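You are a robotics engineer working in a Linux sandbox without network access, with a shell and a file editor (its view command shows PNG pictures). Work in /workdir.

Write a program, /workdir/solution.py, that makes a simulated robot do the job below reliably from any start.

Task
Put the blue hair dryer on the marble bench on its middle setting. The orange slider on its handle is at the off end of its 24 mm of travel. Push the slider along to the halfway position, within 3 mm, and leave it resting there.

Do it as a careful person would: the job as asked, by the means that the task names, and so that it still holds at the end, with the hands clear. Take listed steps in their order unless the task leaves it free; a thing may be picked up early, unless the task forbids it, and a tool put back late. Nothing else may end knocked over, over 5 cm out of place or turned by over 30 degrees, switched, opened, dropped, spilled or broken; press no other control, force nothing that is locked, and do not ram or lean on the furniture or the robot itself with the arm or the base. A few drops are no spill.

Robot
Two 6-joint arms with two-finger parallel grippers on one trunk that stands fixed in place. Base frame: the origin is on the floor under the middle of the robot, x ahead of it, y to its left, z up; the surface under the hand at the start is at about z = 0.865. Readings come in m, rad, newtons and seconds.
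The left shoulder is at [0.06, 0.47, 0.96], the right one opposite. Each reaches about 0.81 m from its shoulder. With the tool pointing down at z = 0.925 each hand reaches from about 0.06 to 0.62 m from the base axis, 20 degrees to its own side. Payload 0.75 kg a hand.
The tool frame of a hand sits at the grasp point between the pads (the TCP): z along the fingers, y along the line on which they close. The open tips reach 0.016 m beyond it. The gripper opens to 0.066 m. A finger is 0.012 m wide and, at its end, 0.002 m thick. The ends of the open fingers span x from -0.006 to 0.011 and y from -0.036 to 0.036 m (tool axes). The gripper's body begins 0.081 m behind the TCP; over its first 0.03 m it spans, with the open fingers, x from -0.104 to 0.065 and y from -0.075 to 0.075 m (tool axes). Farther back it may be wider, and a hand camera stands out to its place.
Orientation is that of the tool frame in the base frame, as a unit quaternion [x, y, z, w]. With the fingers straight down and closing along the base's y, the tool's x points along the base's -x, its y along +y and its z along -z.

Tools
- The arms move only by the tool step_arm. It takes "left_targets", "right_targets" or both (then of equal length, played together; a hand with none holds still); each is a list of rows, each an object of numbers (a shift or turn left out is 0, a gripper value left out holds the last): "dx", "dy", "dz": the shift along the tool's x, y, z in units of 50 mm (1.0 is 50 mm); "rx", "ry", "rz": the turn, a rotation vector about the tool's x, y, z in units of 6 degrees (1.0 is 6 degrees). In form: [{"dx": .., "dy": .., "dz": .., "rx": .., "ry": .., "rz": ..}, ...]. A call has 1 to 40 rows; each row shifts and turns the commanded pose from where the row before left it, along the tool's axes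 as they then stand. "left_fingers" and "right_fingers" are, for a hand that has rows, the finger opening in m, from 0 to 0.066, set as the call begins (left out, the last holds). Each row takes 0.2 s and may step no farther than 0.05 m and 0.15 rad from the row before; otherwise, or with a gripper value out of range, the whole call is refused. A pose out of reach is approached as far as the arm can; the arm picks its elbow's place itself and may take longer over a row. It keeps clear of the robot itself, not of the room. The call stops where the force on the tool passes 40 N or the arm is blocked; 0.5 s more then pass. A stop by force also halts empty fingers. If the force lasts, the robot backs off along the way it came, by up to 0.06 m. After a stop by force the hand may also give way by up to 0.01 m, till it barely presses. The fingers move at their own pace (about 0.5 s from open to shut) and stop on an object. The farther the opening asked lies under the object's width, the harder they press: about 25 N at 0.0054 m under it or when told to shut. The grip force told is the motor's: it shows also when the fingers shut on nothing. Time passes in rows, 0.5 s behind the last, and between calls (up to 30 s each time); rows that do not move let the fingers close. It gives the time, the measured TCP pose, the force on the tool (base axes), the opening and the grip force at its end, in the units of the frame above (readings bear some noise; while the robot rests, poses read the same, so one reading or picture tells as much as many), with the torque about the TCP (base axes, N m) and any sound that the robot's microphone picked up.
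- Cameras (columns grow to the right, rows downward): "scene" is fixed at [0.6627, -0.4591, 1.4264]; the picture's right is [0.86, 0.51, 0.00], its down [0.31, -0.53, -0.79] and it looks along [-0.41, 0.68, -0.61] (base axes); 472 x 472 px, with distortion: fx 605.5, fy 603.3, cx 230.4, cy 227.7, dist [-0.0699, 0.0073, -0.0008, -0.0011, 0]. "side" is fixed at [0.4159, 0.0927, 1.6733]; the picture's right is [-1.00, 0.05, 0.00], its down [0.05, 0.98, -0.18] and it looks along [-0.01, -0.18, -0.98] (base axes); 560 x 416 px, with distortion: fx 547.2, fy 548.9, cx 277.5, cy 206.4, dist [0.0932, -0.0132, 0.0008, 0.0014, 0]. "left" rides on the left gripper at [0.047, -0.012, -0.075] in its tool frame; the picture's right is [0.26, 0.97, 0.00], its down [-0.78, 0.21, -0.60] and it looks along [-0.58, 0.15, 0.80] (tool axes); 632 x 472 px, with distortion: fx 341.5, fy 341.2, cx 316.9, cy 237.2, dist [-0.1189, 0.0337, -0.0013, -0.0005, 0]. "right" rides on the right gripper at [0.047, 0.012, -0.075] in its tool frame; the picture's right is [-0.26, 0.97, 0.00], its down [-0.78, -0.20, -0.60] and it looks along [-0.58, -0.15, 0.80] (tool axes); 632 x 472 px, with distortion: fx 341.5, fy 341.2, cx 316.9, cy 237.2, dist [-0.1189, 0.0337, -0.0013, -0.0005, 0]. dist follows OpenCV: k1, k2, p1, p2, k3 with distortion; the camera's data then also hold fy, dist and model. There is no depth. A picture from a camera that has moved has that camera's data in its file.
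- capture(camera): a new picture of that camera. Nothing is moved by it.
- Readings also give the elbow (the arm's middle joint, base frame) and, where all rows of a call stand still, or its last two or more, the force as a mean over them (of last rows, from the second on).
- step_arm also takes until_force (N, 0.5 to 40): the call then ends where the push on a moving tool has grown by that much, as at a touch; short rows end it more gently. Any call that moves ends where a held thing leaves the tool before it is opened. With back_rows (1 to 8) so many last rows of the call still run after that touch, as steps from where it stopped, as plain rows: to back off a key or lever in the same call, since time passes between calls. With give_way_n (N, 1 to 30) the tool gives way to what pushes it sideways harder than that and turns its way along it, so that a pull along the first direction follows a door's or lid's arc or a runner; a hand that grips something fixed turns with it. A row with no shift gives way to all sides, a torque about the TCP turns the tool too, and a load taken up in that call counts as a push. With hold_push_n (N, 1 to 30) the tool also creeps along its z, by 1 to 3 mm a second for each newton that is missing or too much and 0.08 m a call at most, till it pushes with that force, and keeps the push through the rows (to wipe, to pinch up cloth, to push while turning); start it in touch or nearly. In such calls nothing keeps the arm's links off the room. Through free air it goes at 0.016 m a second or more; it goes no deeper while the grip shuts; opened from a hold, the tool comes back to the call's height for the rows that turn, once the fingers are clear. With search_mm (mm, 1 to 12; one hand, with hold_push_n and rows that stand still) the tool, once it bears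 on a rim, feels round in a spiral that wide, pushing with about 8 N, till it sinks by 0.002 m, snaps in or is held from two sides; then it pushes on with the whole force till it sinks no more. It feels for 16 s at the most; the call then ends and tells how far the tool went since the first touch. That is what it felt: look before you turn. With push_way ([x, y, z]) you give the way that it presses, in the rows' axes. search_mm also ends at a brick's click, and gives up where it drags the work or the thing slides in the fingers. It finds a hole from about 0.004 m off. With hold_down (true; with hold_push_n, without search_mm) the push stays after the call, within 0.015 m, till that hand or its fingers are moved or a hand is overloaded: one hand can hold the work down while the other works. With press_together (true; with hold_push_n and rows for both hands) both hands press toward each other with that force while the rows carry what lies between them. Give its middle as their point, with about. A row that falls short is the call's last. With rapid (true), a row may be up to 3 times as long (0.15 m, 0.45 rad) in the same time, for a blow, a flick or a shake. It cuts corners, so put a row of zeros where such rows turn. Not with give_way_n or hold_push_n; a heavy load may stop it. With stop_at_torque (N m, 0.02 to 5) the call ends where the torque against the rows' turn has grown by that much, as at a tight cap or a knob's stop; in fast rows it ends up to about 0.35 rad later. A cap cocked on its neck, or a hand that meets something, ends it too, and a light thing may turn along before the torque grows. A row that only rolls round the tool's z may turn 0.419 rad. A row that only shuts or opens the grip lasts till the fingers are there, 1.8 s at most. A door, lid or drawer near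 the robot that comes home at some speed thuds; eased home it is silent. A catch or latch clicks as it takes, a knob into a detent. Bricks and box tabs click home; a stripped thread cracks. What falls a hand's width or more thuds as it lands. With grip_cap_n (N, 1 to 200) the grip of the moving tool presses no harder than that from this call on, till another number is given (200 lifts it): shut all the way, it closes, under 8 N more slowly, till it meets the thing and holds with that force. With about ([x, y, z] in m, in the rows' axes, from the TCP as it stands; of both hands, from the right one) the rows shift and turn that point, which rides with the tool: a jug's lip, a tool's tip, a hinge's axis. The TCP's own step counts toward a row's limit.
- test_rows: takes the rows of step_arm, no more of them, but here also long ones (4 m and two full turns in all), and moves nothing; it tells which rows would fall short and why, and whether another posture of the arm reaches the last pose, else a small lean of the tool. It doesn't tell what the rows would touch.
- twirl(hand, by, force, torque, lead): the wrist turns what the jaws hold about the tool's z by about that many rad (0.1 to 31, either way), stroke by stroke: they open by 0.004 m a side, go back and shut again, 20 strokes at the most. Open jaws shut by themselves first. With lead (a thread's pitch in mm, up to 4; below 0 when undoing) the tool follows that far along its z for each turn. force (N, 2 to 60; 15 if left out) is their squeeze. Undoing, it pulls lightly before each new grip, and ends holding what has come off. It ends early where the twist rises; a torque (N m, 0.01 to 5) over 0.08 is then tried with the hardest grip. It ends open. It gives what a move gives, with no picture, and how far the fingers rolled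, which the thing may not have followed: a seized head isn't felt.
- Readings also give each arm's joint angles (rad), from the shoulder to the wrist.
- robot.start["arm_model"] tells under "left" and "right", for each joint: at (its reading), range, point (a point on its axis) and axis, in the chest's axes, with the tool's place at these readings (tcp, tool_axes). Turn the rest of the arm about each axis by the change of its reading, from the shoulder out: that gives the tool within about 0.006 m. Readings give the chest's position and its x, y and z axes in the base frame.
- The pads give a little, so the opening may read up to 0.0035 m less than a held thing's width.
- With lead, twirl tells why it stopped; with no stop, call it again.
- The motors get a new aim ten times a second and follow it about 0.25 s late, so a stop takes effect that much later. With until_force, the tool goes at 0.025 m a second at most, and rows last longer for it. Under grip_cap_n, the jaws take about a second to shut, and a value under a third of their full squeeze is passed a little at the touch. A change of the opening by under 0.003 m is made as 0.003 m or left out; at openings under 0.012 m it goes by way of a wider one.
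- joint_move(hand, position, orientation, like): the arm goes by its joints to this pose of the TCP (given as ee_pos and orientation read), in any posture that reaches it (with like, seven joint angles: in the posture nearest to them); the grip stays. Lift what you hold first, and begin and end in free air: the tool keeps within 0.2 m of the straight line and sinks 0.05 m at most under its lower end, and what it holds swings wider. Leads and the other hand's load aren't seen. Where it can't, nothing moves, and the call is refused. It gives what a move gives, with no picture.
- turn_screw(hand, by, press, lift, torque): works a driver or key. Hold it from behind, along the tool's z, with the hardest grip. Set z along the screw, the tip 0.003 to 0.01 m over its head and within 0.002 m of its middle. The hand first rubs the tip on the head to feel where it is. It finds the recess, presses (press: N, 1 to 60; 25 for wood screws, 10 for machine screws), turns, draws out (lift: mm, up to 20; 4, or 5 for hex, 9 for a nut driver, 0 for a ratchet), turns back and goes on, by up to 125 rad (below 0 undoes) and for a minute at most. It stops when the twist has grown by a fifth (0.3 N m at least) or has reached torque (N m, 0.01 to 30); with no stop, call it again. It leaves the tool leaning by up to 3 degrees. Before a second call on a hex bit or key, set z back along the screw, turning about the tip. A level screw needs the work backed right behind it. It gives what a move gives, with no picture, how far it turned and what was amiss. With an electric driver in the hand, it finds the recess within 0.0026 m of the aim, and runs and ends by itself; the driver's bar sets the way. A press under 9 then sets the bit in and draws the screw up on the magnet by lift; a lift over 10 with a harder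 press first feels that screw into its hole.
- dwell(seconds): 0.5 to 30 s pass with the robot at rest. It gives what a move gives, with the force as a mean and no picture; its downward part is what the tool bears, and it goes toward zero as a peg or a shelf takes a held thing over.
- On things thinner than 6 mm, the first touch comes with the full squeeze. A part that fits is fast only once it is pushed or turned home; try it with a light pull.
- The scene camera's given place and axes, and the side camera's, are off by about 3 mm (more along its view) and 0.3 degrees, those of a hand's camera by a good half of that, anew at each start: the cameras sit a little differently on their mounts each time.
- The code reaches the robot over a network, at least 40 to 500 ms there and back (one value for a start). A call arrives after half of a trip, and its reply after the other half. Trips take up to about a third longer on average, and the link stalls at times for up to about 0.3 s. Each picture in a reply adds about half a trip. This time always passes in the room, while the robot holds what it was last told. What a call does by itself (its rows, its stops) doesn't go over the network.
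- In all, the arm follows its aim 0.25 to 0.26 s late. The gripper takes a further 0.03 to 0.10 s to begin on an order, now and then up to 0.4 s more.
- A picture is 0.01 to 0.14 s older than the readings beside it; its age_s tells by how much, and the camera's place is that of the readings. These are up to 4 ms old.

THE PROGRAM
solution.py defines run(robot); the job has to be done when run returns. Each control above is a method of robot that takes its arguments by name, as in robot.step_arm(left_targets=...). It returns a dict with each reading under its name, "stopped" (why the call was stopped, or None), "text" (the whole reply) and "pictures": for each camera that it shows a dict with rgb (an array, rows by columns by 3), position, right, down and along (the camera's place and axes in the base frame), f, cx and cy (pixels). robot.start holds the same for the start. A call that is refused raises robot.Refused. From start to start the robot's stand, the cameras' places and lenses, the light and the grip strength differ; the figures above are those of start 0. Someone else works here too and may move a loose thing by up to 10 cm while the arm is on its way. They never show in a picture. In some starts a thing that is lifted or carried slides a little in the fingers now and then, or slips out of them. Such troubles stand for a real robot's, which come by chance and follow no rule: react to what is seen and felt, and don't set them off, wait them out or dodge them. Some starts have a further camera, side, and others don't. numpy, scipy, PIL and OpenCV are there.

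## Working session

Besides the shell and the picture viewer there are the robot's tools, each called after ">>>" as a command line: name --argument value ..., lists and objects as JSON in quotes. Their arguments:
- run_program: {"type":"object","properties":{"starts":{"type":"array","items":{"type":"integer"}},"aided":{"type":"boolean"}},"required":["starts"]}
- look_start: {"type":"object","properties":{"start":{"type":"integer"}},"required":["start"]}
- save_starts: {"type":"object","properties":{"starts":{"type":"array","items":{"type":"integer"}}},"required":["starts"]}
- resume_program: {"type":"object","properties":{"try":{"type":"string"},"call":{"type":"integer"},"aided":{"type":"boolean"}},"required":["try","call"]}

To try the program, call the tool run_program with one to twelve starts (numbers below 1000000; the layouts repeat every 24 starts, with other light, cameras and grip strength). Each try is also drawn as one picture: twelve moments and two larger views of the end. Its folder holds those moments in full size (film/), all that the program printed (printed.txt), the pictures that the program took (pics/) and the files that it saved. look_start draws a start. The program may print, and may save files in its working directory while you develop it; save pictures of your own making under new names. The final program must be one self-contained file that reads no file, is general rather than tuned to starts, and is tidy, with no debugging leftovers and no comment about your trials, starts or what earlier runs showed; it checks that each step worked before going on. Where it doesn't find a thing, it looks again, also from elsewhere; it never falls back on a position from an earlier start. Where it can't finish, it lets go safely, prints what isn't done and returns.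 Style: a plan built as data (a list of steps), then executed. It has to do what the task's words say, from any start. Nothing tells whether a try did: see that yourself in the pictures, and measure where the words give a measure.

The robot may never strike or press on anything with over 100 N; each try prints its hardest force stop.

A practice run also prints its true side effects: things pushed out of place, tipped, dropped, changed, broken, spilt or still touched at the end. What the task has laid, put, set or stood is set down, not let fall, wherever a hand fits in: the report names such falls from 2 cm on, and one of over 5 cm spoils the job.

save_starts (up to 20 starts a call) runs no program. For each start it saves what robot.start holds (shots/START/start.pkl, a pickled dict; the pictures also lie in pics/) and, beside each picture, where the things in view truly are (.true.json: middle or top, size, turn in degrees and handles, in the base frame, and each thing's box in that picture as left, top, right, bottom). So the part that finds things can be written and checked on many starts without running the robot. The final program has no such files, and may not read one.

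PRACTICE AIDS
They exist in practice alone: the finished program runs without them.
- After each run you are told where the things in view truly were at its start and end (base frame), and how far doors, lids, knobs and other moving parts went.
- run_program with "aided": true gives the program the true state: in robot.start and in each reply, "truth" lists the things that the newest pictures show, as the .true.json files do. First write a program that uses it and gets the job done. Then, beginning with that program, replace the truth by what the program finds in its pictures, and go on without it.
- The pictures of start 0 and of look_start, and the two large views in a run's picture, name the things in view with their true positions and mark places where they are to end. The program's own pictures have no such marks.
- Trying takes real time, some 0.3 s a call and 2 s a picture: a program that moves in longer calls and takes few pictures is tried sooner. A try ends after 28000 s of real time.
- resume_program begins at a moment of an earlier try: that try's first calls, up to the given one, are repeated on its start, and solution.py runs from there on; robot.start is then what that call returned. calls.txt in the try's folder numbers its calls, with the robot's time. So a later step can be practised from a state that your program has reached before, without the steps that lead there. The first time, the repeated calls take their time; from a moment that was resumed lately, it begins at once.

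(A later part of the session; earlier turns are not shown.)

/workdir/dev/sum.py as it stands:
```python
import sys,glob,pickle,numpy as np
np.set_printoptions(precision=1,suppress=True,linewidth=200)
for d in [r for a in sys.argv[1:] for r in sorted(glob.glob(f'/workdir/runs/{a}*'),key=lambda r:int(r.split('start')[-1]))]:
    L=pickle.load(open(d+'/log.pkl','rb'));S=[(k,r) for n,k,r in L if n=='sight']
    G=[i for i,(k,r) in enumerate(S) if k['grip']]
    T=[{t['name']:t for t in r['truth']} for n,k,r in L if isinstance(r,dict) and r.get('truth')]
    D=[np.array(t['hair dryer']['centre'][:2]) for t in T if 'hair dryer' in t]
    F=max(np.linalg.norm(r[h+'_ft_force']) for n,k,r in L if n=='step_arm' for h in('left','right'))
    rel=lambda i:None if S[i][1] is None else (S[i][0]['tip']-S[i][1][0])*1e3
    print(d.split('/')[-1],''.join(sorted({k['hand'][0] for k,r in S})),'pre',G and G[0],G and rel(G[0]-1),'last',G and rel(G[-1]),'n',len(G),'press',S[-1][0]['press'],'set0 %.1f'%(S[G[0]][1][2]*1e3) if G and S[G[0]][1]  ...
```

>>> run_program --starts '[2,3,4,5,6,7,8,11]' --aided true

```text
start 2: the program ran to its end; ended at 50 s after 43 calls; force stops 0; side effects: none; picture: runs/010_start2/film.png
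truly, at the start (base frame, m): hair dryer switch middle [0.573, -0.025, 0.926], slid to 0.0 (shut 0.0, open 0.024); hair straightener switch middle [0.589, -0.337, 0.903], turned to -0.0 degrees (shut 0.0, open 18.0); hair dryer cool button middle [0.624, -0.025, 0.924], slid to -0.0 (shut 0.0, open 0.003); hair straightener middle [0.59, -0.445, 0.882], turned -90.0 degrees; hair dryer middle [0.623, -0.06, 0.907], turned -90.0 degrees; hair straightener jaw middle [0.59, -0.495, 0.905], turned to -0.0 degrees (shut 0.0, open 10.0); wax disc middle [0.705, -0.4, 0.886], turned -90.0 degrees; heated roller set switch middle [0.769, -0.262, 0.909], turned to -0.0 degrees (shut 0.0, open 18.0); wax disc middle [0.705, -0.4, 0.872], turned -90.0 degrees; hot towel cabinet switch middle [0.678, 0.075, 0.93], turned to -0.0 degrees (shut 0.0, open 18.0); wax disc middle [0.705, -0.447, 0.872], turned -90.0 degrees; white flannel middle [0.606, 0.297, 0.868], its own corners [[0.528, 0.381, 0.868], [0.523, 0.224, 0.869], [0.68, 0.217, 0.87], [0.685, 0.373, 0.869]], 100% lying open
truly, at the end (base frame, m): hair dryer switch middle [0.59, -0.02, 0.926], slid to 0.0119 (shut 0.0, open 0.024); hair dryer cool button middle [0.629, -0.02, 0.924], slid to -0.0 (shut 0.0, open 0.003); hair dryer middle [0.628, -0.055, 0.907], turned -90.0 degrees; hair straightener switch middle [0.589, -0.337, 0.903], turned to -0.0 degrees (shut 0.0, open 18.0); hot towel cabinet switch middle [0.678, 0.075, 0.93], turned to -0.0 degrees (shut 0.0, open 18.0); white flannel middle [0.606, 0.297, 0.868], its own corners [[0.528, 0.381, 0.868], [0.523, 0.224, 0.869], [0.68, 0.217, 0.87], [0.685, 0.373, 0.869]], 100% lying open; hair straightener middle [0.59, -0.445, 0.882], turned -90.0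 degrees; hot towel cabinet door middle [0.69, 0.239, 0.974], turned to -0.0 degrees (shut 0.0, open 105.0); heated roller set switch middle [0.769, -0.262, 0.909], turned to -0.0 degrees (shut 0.0, open 18.0)
truly, parts that move: hair dryer switch slides from 0 (shut) to 24 (open) mm: 0 at the start, 0 to 11.9 on the way, 11.9 at the end; hair straightener switch turns from 0 (shut) to 18 (open) degrees: -0 at the start, -0 to -0 on the way, -0 at the end; hair dryer cool button slides from 0 (shut) to 3 (open) mm: -0 at the start, -0 to -0 on the way, -0 at the end; hair straightener jaw turns from 0 (shut) to 10 (open) degrees: -0 at the start, -0 to -0 on the way, -0 at the end; heated roller set switch turns from 0 (shut) to 18 (open) degrees: -0 at the start, -0 to -0 on the way, -0 at the end; hot towel cabinet switch turns from 0 (shut) to 18 (open) degrees: -0 at the start, -0 to -0 on the way, -0 at the end; hot towel cabinet door turns from 0 (shut) to 105 (open) degrees: 0 at the start, 0 to 0 on the way, -0 at the end; heated roller set lid turns from 0 (shut) to 98 (open) degrees: -0 at the start, -0 to -0 on the way, -0 at the end
The slider rests at 11.9 mm of its 24 mm: the middle setting.

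start 3: the program ran to its end; ended at 39 s after 39 calls; force stops 0; side effects: none; picture: runs/010_start3/film.png
truly, at the start (base frame, m): hair dryer switch middle [0.523, -0.025, 0.926], slid to 0.0 (shut 0.0, open 0.024); hair straightener switch middle [0.539, -0.337, 0.903], turned to -0.0 degrees (shut 0.0, open 18.0); hair dryer cool button middle [0.574, -0.025, 0.924], slid to -0.0 (shut 0.0, open 0.003); hair straightener middle [0.54, -0.445, 0.882], turned -90.0 degrees; hot towel cabinet switch middle [0.628, 0.075, 0.93], turned to -0.0 degrees (shut 0.0, open 18.0); hair dryer middle [0.573, -0.06, 0.907], turned -90.0 degrees; white flannel middle [0.556, 0.297, 0.868], its own corners [[0.478, 0.381, 0.868], [0.473, 0.224, 0.869], [0.63, 0.217, 0.87], [0.635, 0.373, 0.869]], 100% lying open; hot towel cabinet door middle [0.64, 0.239, 0.974], turned to 0.0 degrees (shut 0.0, open 105.0); hair straightener jaw middle [0.54, -0.495, 0.905], turned to -0.0 degrees (shut 0.0, open 10.0); heated roller set switch middle [0.719, -0.262, 0.909], turned to -0.0 degrees (shut 0.0, open 18.0); wax disc middle [0.655, -0.4, 0.886], turned -90.0 degrees; wax disc middle [0.655, -0.4, 0.872], turned -90.0 degrees; wax disc middle [0.655, -0.447, 0.872], turned -90.0 degrees; heated roller middle [0.772, -0.18, 0.939], turned 70.0 degrees; heated roller middle [0.772, -0.222, 0.939], turned 150.0 degrees; heated roller middle [0.772, -0.138, 0.939], turned -10.0 degrees
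truly, at the end (base frame, m): hair dryer switch middle [0.535, -0.024, 0.926], slid to 0.012 (shut 0.0, open 0.024); hair dryer cool button middle [0.574, -0.024, 0.924], slid to -0.0 (shut 0.0, open 0.003); hair dryer middle [0.573, -0.059, 0.907], turned -90.0 degrees; hair straightener switch middle [0.539, -0.337, 0.903], turned to -0.0 degrees (shut 0.0, open 18.0); hot towel cabinet switch middle [0.628, 0.075, 0.93], turned to -0.0 degrees (shut 0.0, open 18.0); white flannel middle [0.556, 0.297, 0.868], its own corners [[0.478, 0.381, 0.868], [0.473, 0.224, 0.869], [0.63, 0.217, 0.87], [0.635, 0.373, 0.869]], 100% lying open; hair straightener middle [0.54, -0.445, 0.882], turned -90.0 degrees; hot towel cabinet door middle [0.64, 0.239, 0.974], turned to 0.0 degrees (shut 0.0, open 105.0); heated roller set switch middle [0.719, -0.262, 0.909], turned to -0.0 degrees (shut 0.0, open 18.0); heated roller middle [0.772, -0.096, 0.939], turned -90.0 degrees; heated roller middle [0.772, -0.138, 0.939], turned -10.0 degrees; heated roller middle [0.772, -0.18, 0.939], turned 70.0 degrees; hair dryer cord middle [0.758, -0.019, 0.888]; heated roller middle [0.772, -0.222, 0.939], turned 150.0 degrees; heated roller set lid middle [0.799, -0.18, 0.983], turned to -0.0 degrees (shut 0.0, open 98.0); wax disc middle [0.655, -0.4, 0.886], turned -90.0 degrees
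truly, parts that move: hair dryer switch slides from 0 (shut) to 24 (open) mm: 0 at the start, 0 to 12.5 on the way, 12 at the end; hair straightener switch turns from 0 (shut) to 18 (open) degrees: -0 at the start, -0 to -0 on the way, -0 at the end; hair dryer cool button slides from 0 (shut) to 3 (open) mm: -0 at the start, -0 to -0 on the way, -0 at the end; hot towel cabinet switch turns from 0 (shut) to 18 (open) degrees: -0 at the start, -0 to -0 on the way, -0 at the end; hot towel cabinet door turns from 0 (shut) to 105 (open) degrees: 0 at the start, 0 to 0 on the way, 0 at the end; hair straightener jaw turns from 0 (shut) to 10 (open) degrees: -0 at the start, -0 to -0 on the way, -0 at the end; heated roller set switch turns from 0 (shut) to 18 (open) degrees: -0 at the start, -0 to -0 on the way, -0 at the end; heated roller set lid turns from 0 (shut) to 98 (open) degrees: -0 at the start, -0 to -0 on the way, -0 at the end
The slider rests at 11.1 mm of its 24 mm: the middle setting.

start 4: the program ran to its end; ended at 36 s after 31 calls; force stops 0; side effects: none; picture: runs/010_start4/film.png
truly, at the start (base frame, m): hair dryer switch middle [0.523, 0.025, 0.926], slid to 0.0 (shut 0.0, open 0.024); hair dryer cool button middle [0.574, 0.025, 0.924], slid to -0.0 (shut 0.0, open 0.003); hair straightener switch middle [0.539, -0.287, 0.903], turned to -0.0 degrees (shut 0.0, open 18.0); hair dryer middle [0.573, -0.01, 0.907], turned -90.0 degrees; hot towel cabinet switch middle [0.628, 0.125, 0.93], turned to -0.0 degrees (shut 0.0, open 18.0); white flannel middle [0.556, 0.347, 0.868], its own corners [[0.478, 0.431, 0.868], [0.473, 0.274, 0.869], [0.63, 0.267, 0.87], [0.635, 0.423, 0.869]], 100% lying open; hot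 towel cabinet door middle [0.64, 0.289, 0.974], turned to 0.0 degrees (shut 0.0, open 105.0); hair straightener middle [0.54, -0.395, 0.882], turned -90.0 degrees; heated roller set switch middle [0.719, -0.212, 0.909], turned to -0.0 degrees (shut 0.0, open 18.0); hair straightener jaw middle [0.54, -0.445, 0.905], turned to -0.0 degrees (shut 0.0, open 10.0); wax disc middle [0.655, -0.35, 0.886], turned -90.0 degrees; wax disc middle [0.655, -0.35, 0.872], turned -90.0 degrees; heated roller middle [0.772, -0.088, 0.939], turned -10.0 degrees; heated roller middle [0.772, -0.13, 0.939], turned 70.0 degrees; heated roller middle [0.772, -0.046, 0.939], turned -90.0 degrees; heated roller middle [0.772, -0.172, 0.939], turned 150.0 degrees
truly, at the end (base frame, m): hair dryer switch middle [0.533, 0.024, 0.926], slid to 0.012 (shut 0.0, open 0.024); hair dryer cool button middle [0.572, 0.025, 0.924], slid to -0.0 (shut 0.0, open 0.003); hot towel cabinet switch middle [0.628, 0.125, 0.93], turned to -0.0 degrees (shut 0.0, open 18.0); hair dryer middle [0.572, -0.01, 0.907], turned -90.0 degrees; hair straightener switch middle [0.539, -0.287, 0.903], turned to -0.0 degrees (shut 0.0, open 18.0); hot towel cabinet door middle [0.64, 0.289, 0.974], turned to 0.0 degrees (shut 0.0, open 105.0); hair straightener middle [0.54, -0.395, 0.882], turned -90.0 degrees; hair straightener jaw middle [0.54, -0.445, 0.905], turned to -0.0 degrees (shut 0.0, open 10.0); white flannel middle [0.556, 0.347, 0.868], its own corners [[0.478, 0.431, 0.868], [0.473, 0.274, 0.869], [0.63, 0.267, 0.87], [0.635, 0.423, 0.869]], 100% lying open; hot towel cabinet middle [0.761, 0.26, 0.97], turned -90.0 degrees; hair dryer cord middle [0.758, 0.031, 0.888]; heated roller middle [0.772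, -0.046, 0.939], turned -90.0 degrees; hair tools drawer middle [0.42, -0.45, 0.712], slid to 0.0 (shut 0.0, open 0.368); wax disc middle [0.655, -0.35, 0.886], turned -90.0 degrees; wax disc middle [0.655, -0.35, 0.872], turned -90.0 degrees; heated roller middle [0.772, -0.088, 0.939], turned -10.0 degrees
truly, parts that move: hair dryer switch slides from 0 (shut) to 24 (open) mm: 0 at the start, 0 to 12 on the way, 12 at the end; hair dryer cool button slides from 0 (shut) to 3 (open) mm: -0 at the start, -0 to -0 on the way, -0 at the end; hair straightener switch turns from 0 (shut) to 18 (open) degrees: -0 at the start, -0 to -0 on the way, -0 at the end; hot towel cabinet switch turns from 0 (shut) to 18 (open) degrees: -0 at the start, -0 to -0 on the way, -0 at the end; hot towel cabinet door turns from 0 (shut) to 105 (open) degrees: 0 at the start, 0 to 0 on the way, 0 at the end; heated roller set switch turns from 0 (shut) to 18 (open) degrees: -0 at the start, -0 to -0 on the way, -0 at the end; hair straightener jaw turns from 0 (shut) to 10 (open) degrees: -0 at the start, -0 to -0 on the way, -0 at the end; heated roller set lid turns from 0 (shut) to 98 (open) degrees: -0 at the start, -0 to -0 on the way, -0 at the end
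The slider rests at 11.9 mm of its 24 mm: the middle setting.

start 5: the program ran to its end; ended at 47 s after 33 calls; force stops 0; side effects: none; picture: runs/010_start5/film.png
truly, at the start (base frame, m): hair dryer switch middle [0.573, -0.025, 0.926], slid to 0.0 (shut 0.0, open 0.024); hair dryer cool button middle [0.624, -0.025, 0.924], slid to -0.0 (shut 0.0, open 0.003); hair straightener switch middle [0.589, -0.337, 0.903], turned to -0.0 degrees (shut 0.0, open 18.0); hair dryer middle [0.623, -0.06, 0.907], turned -90.0 degrees; hot towel cabinet switch middle [0.678, 0.075, 0.93], turned to -0.0 degrees (shut 0.0, open 18.0); white flannel middle [0.606, 0.297, 0.868], its own corners [[0.528, 0.381, 0.868], [0.523, 0.224, 0.869], [0.68, 0.217, 0.87], [0.685, 0.373, 0.869]], 100% lying open; hot towel cabinet door middle [0.69, 0.239, 0.974], turned to 0.0 degrees (shut 0.0, open 105.0)
truly, at the end (base frame, m): hair dryer switch middle [0.584, -0.024, 0.926], slid to 0.012 (shut 0.0, open 0.024); hair dryer cool button middle [0.623, -0.024, 0.924], slid to -0.0 (shut 0.0, open 0.003); hair dryer middle [0.622, -0.059, 0.907], turned -90.0 degrees; hair straightener switch middle [0.589, -0.337, 0.903], turned to -0.0 degrees (shut 0.0, open 18.0); hot towel cabinet switch middle [0.678, 0.075, 0.93], turned to -0.0 degrees (shut 0.0, open 18.0); white flannel middle [0.606, 0.297, 0.868], its own corners [[0.528, 0.381, 0.868], [0.523, 0.224, 0.869], [0.68, 0.217, 0.87], [0.685, 0.373, 0.869]], 100% lying open; hair straightener middle [0.59, -0.445, 0.882], turned -90.0 degrees; hot towel cabinet door middle [0.69, 0.239, 0.974], turned to 0.0 degrees (shut 0.0, open 105.0); heated roller set switch middle [0.769, -0.262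, 0.909], turned to -0.0 degrees (shut 0.0, open 18.0)
truly, parts that move: hair dryer switch slides from 0 (shut) to 24 (open) mm: 0 at the start, 0 to 12 on the way, 12 at the end; hair dryer cool button slides from 0 (shut) to 3 (open) mm: -0 at the start, -0 to -0 on the way, -0 at the end; hair straightener switch turns from 0 (shut) to 18 (open) degrees: -0 at the start, -0 to -0 on the way, -0 at the end; hot towel cabinet switch turns from 0 (shut) to 18 (open) degrees: -0 at the start, -0 to -0 on the way, -0 at the end; hot towel cabinet door turns from 0 (shut) to 105 (open) degrees: 0 at the start, 0 to 0 on the way, 0 at the end; heated roller set switch turns from 0 (shut) to 18 (open) degrees: -0 at the start, -0 to -0 on the way, -0 at the end; heated roller set lid turns from 0 (shut) to 98 (open) degrees: -0 at the start, -0 to -0 on the way, -0 at the end
The slider rests at 11.4 mm of its 24 mm: the middle setting.

start 6: the program ran to its end; ended at 54 s after 41 calls; force stops 0; side effects: none; picture: runs/010_start6/film.png
truly, at the start (base frame, m): hair dryer switch middle [0.523, -0.025, 0.926], slid to 0.0 (shut 0.0, open 0.024); hair dryer cool button middle [0.574, -0.025, 0.924], slid to -0.0 (shut 0.0, open 0.003); hot towel cabinet switch middle [0.628, 0.075, 0.93], turned to -0.0 degrees (shut 0.0, open 18.0); white flannel middle [0.556, 0.297, 0.868], its own corners [[0.478, 0.381, 0.868], [0.473, 0.224, 0.869], [0.63, 0.216, 0.87], [0.635, 0.373, 0.869]], 100% lying open; hot towel cabinet door middle [0.64, 0.239, 0.974], turned to 0.0 degrees (shut 0.0, open 105.0); hair dryer middle [0.573, -0.06, 0.907], turned -90.0 degrees; hair straightener switch middle [0.539, -0.337, 0.903], turned to -0.0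 degrees (shut 0.0, open 18.0); hot towel cabinet middle [0.761, 0.21, 0.97], turned -90.0 degrees
truly, at the end (base frame, m): hair dryer switch middle [0.537, -0.021, 0.926], slid to 0.012 (shut 0.0, open 0.024); hair dryer cool button middle [0.576, -0.021, 0.924], slid to -0.0 (shut 0.0, open 0.003); hair dryer middle [0.575, -0.056, 0.907], turned -90.0 degrees; hot towel cabinet switch middle [0.628, 0.075, 0.93], turned to -0.0 degrees (shut 0.0, open 18.0); hair straightener switch middle [0.539, -0.337, 0.903], turned to -0.0 degrees (shut 0.0, open 18.0); white flannel middle [0.556, 0.297, 0.868], its own corners [[0.478, 0.381, 0.868], [0.473, 0.224, 0.869], [0.63, 0.216, 0.87], [0.635, 0.373, 0.869]], 100% lying open; hot towel cabinet door middle [0.64, 0.239, 0.974], turned to -0.0 degrees (shut 0.0, open 105.0); hair straightener middle [0.54, -0.445, 0.882], turned -90.0 degrees; heated roller set switch middle [0.719, -0.262, 0.909], turned to -0.0 degrees (shut 0.0, open 18.0); heated roller middle [0.772, -0.096, 0.939], turned -90.0 degrees; heated roller middle [0.772, -0.138, 0.939], turned -10.0 degrees; hair dryer cord middle [0.758, -0.018, 0.888]; heated roller middle [0.772, -0.18, 0.939], turned 70.0 degrees; heated roller middle [0.772, -0.222, 0.939], turned 150.0 degrees; heated roller set lid middle [0.799, -0.18, 0.983], turned to -0.0 degrees (shut 0.0, open 98.0)
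truly, parts that move: hair dryer switch slides from 0 (shut) to 24 (open) mm: 0 at the start, 0 to 12 on the way, 12 at the end; hair dryer cool button slides from 0 (shut) to 3 (open) mm: -0 at the start, -0 to -0 on the way, -0 at the end; hot towel cabinet switch turns from 0 (shut) to 18 (open) degrees: -0 at the start, -0 to -0 on the way, -0 at the end; hot towel cabinet door turns from 0 (shut) to 105 (open) degrees: 0 at the start, 0 to 0 on the way, -0 at the end; hair straightener switch turns from 0 (shut) to 18 (open) degrees: -0 at the start, -0 to -0 on the way, -0 at the end; heated roller set switch turns from 0 (shut) to 18 (open) degrees: -0 at the start, -0 to -0 on the way, -0 at the end; heated roller set lid turns from 0 (shut) to 98 (open) degrees: -0 at the start, -0 to -0 on the way, -0 at the end
The slider rests at 12.0 mm of its 24 mm: the middle setting.

start 7: the program ran to its end; ended at 36 s after 33 calls; force stops 0; side effects: none; picture: runs/010_start7/film.png
truly, at the start (base frame, m): hair dryer switch middle [0.523, 0.025, 0.926], slid to 0.0 (shut 0.0, open 0.024); hair straightener switch middle [0.539, -0.287, 0.903], turned to -0.0 degrees (shut 0.0, open 18.0); hair dryer cool button middle [0.574, 0.025, 0.924], slid to -0.0 (shut 0.0, open 0.003); hair straightener middle [0.54, -0.395, 0.882], turned -90.0 degrees; hair dryer middle [0.573, -0.01, 0.907], turned -90.0 degrees; hot towel cabinet switch middle [0.628, 0.125, 0.93], turned to -0.0 degrees (shut 0.0, open 18.0); hot towel cabinet door middle [0.64, 0.289, 0.974], turned to 0.0 degrees (shut 0.0, open 105.0); white flannel middle [0.556, 0.347, 0.868], its own corners [[0.478, 0.431, 0.868], [0.473, 0.274, 0.869], [0.63, 0.267, 0.87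], [0.635, 0.423, 0.869]], 100% lying open; hair straightener jaw middle [0.54, -0.445, 0.905], turned to -0.0 degrees (shut 0.0, open 10.0); heated roller set switch middle [0.719, -0.212, 0.909], turned to -0.0 degrees (shut 0.0, open 18.0); wax disc middle [0.655, -0.35, 0.886], turned -90.0 degrees; wax disc middle [0.655, -0.35, 0.872], turned -90.0 degrees
truly, at the end (base frame, m): hair dryer switch middle [0.534, 0.024, 0.926], slid to 0.012 (shut 0.0, open 0.024); hair dryer cool button middle [0.573, 0.025, 0.924], slid to -0.0 (shut 0.0, open 0.003); hot towel cabinet switch middle [0.628, 0.125, 0.93], turned to -0.0 degrees (shut 0.0, open 18.0); hair dryer middle [0.572, -0.01, 0.907], turned -90.0 degrees; hair straightener switch middle [0.539, -0.287, 0.903], turned to -0.0 degrees (shut 0.0, open 18.0); hot towel cabinet door middle [0.64, 0.289, 0.974], turned to 0.0 degrees (shut 0.0, open 105.0); hair straightener middle [0.54, -0.395, 0.882], turned -90.0 degrees; white flannel middle [0.556, 0.347, 0.868], its own corners [[0.478, 0.431, 0.868], [0.473, 0.274, 0.869], [0.63, 0.267, 0.87], [0.635, 0.423, 0.869]], 100% lying open; hair straightener jaw middle [0.54, -0.445, 0.905], turned to -0.0 degrees (shut 0.0, open 10.0); hot towel cabinet middle [0.761, 0.26, 0.97], turned -90.0 degrees; hair dryer cord middle [0.758, 0.031, 0.888]; heated roller middle [0.772, -0.046, 0.939], turned -90.0 degrees; hair tools drawer middle [0.42, -0.45, 0.712], slid to 0.0 (shut 0.0, open 0.368); wax disc middle [0.655, -0.35, 0.886], turned -90.0 degrees; heated roller middle [0.772, -0.088, 0.939], turned -10.0 degrees
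truly, parts that move: hair dryer switch slides from 0 (shut) to 24 (open) mm: 0 at the start, 0 to 12 on the way, 12 at the end; hair straightener switch turns from 0 (shut) to 18 (open) degrees: -0 at the start, -0 to -0 on the way, -0 at the end; hair dryer cool button slides from 0 (shut) to 3 (open) mm: -0 at the start, -0 to -0 on the way, -0 at the end; hot towel cabinet switch turns from 0 (shut) to 18 (open) degrees: -0 at the start, -0 to -0 on the way, -0 at the end; hot towel cabinet door turns from 0 (shut) to 105 (open) degrees: 0 at the start, 0 to 0 on the way, 0 at the end; hair straightener jaw turns from 0 (shut) to 10 (open) degrees: -0 at the start, -0 to -0 on the way, -0 at the end; heated roller set switch turns from 0 (shut) to 18 (open) degrees: -0 at the start, -0 to -0 on the way, -0 at the end; heated roller set lid turns from 0 (shut) to 98 (open) degrees: -0 at the start, -0 to -0 on the way, -0 at the end
The slider rests at 11.6 mm of its 24 mm: the middle setting.

start 8: the program ran to its end; ended at 43 s after 33 calls; force stops 0; side effects: none; picture: runs/010_start8/film.png
truly, at the start (base frame, m): hair dryer switch middle [0.573, -0.025, 0.926], slid to 0.0 (shut 0.0, open 0.024); hair dryer cool button middle [0.624, -0.025, 0.924], slid to -0.0 (shut 0.0, open 0.003); white flannel middle [0.606, 0.297, 0.868], its own corners [[0.528, 0.381, 0.868], [0.523, 0.224, 0.869], [0.68, 0.217, 0.87], [0.685, 0.373, 0.869]], 100% lying open; hot towel cabinet switch middle [0.678, 0.075, 0.93], turned to -0.0 degrees (shut 0.0, open 18.0); hot towel cabinet door middle [0.69, 0.239, 0.974], turned to 0.0 degrees (shut 0.0, open 105.0); hair dryer middle [0.623, -0.06, 0.907], turned -90.0 degrees; hair straightener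 switch middle [0.589, -0.337, 0.903], turned to -0.0 degrees (shut 0.0, open 18.0)
truly, at the end (base frame, m): hair dryer switch middle [0.583, -0.025, 0.926], slid to 0.0119 (shut 0.0, open 0.024); hair dryer cool button middle [0.622, -0.025, 0.924], slid to -0.0 (shut 0.0, open 0.003); hair dryer middle [0.621, -0.06, 0.907], turned -90.0 degrees; hair straightener switch middle [0.589, -0.337, 0.903], turned to -0.0 degrees (shut 0.0, open 18.0); hot towel cabinet switch middle [0.678, 0.075, 0.93], turned to -0.0 degrees (shut 0.0, open 18.0); white flannel middle [0.606, 0.297, 0.868], its own corners [[0.528, 0.381, 0.868], [0.523, 0.224, 0.869], [0.68, 0.217, 0.87], [0.685, 0.373, 0.869]], 100% lying open; hair straightener middle [0.59, -0.445, 0.882], turned -90.0 degrees; hot towel cabinet door middle [0.69, 0.239, 0.974], turned to 0.0 degrees (shut 0.0, open 105.0); heated roller set switch middle [0.769, -0.262, 0.909], turned to -0.0 degrees (shut 0.0, open 18.0)
truly, parts that move: hair dryer switch slides from 0 (shut) to 24 (open) mm: 0 at the start, 0 to 11.9 on the way, 11.9 at the end; hair dryer cool button slides from 0 (shut) to 3 (open) mm: -0 at the start, -0 to -0 on the way, -0 at the end; hot towel cabinet switch turns from 0 (shut) to 18 (open) degrees: -0 at the start, -0 to -0 on the way, -0 at the end; hot towel cabinet door turns from 0 (shut) to 105 (open) degrees: 0 at the start, 0 to 0 on the way, 0 at the end; hair straightener switch turns from 0 (shut) to 18 (open) degrees: -0 at the start, -0 to -0 on the way, -0 at the end; heated roller set switch turns from 0 (shut) to 18 (open) degrees: -0 at the start, -0 to -0 on the way, -0 at the end; heated roller set lid turns from 0 (shut) to 98 (open) degrees: -0 at the start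, -0 to -0 on the way, -0 at the end
The slider rests at 11.7 mm of its 24 mm: the middle setting.

start 11: the program ran to its end; ended at 45 s after 35 calls; force stops 0; side effects: none; picture: runs/010_start11/film.png
truly, at the start (base frame, m): hair dryer switch middle [0.573, -0.025, 0.926], slid to 0.0 (shut 0.0, open 0.024); hair dryer cool button middle [0.624, -0.025, 0.924], slid to -0.0 (shut 0.0, open 0.003); hair straightener switch middle [0.589, -0.337, 0.903], turned to -0.0 degrees (shut 0.0, open 18.0); hair dryer middle [0.623, -0.06, 0.907], turned -90.0 degrees; hair straightener middle [0.59, -0.445, 0.882], turned -90.0 degrees; hot towel cabinet switch middle [0.678, 0.075, 0.93], turned to -0.0 degrees (shut 0.0, open 18.0)
truly, at the end (base frame, m): hair dryer switch middle [0.585, -0.023, 0.926], slid to 0.012 (shut 0.0, open 0.024); hair dryer cool button middle [0.624, -0.023, 0.924], slid to -0.0 (shut 0.0, open 0.003); hair dryer middle [0.623, -0.058, 0.907], turned -90.0 degrees; hair straightener switch middle [0.589, -0.337, 0.903], turned to -0.0 degrees (shut 0.0, open 18.0); hot towel cabinet switch middle [0.678, 0.075, 0.93], turned to -0.0 degrees (shut 0.0, open 18.0); white flannel middle [0.606, 0.297, 0.868], its own corners [[0.528, 0.381, 0.868], [0.523, 0.224, 0.869], [0.68, 0.217, 0.87], [0.685, 0.373, 0.869]], 100% lying open; hair straightener middle [0.59, -0.445, 0.882], turned -90.0 degrees; hot towel cabinet door middle [0.69, 0.239, 0.974], turned to 0.0 degrees (shut 0.0, open 105.0)
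truly, parts that move: hair dryer switch slides from 0 (shut) to 24 (open) mm: 0 at the start, 0 to 12 on the way, 12 at the end; hair dryer cool button slides from 0 (shut) to 3 (open) mm: -0 at the start, -0 to -0 on the way, -0 at the end; hair straightener switch turns from 0 (shut) to 18 (open) degrees: -0 at the start, -0 to -0 on the way, -0 at the end; hot towel cabinet switch turns from 0 (shut) to 18 (open) degrees: -0 at the start, -0 to -0 on the way, -0 at the end; hot towel cabinet door turns from 0 (shut) to 105 (open) degrees: 0 at the start, 0 to 0 on the way, 0 at the end; heated roller set switch turns from 0 (shut) to 18 (open) degrees: -0 at the start, -0 to -0 on the way, -0 at the end; heated roller set lid turns from 0 (shut) to 98 (open) degrees: -0 at the start, -0 to -0 on the way, -0 at the end
The slider rests at 12.0 mm of its 24 mm: the middle setting.
```

```bash
cd /workdir; python3 dev/sum.py 010
```

```text
010_start2 r pre 5 [ 2.1 -0.2 -0.1] last [ 2.2  0.2 -1. ] n 11 press 1 set0 1.1 none 0 Fmax 34 grip 34 dryer [5. 5.] side
010_start3 r pre 7 [3.4 0.7 0.4] last [3.2 0.4 1.3] n 7 press 0 set0 1.3 none 0 Fmax 31 grip 33 dryer [0. 1.] side
010_start4 l pre 5 [ 1.8 -0.1 -1.1] last [ 2.6 -0.5 -0.9] n 5 press 0 set0 4.5 none 0 Fmax 24 grip 25 dryer [-1.  0.] side
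010_start5 r pre 5 [ 1.9 -1.4  0.6] last [ 2.8 -0.2  1.3] n 6 press 0 set0 0.5 none 0 Fmax 32 grip 33 dryer [-1.  1.] side
010_start6 r pre 5 [ 3.5 -0.5 -0.3] last [ 3.9 -0.  -0.7] n 10 press 1 set0 0.4 none 0 Fmax 31 grip 34 dryer [2. 4.] side
010_start7 l pre 5 [1.7 0.8 0.6] last [ 2.  -0.3  1.1] n 6 press 0 set0 1.2 none 0 Fmax 27 grip 28 dryer [-1.  0.] side
010_start8 r pre 5 [ 2.5 -1.3  0.5] last [ 2.9 -0.6  0.8] n 6 press 0 set0 2.2 none 0 Fmax 32 grip 31 dryer [-2.  0.] side
010_start11 r pre 5 [ 2.  -0.1  0.8] last [ 2.4 -0.4 -0.2] n 7 press 0 set0 1.0 none 0 Fmax 33 grip 33 dryer [0. 2.] side
```

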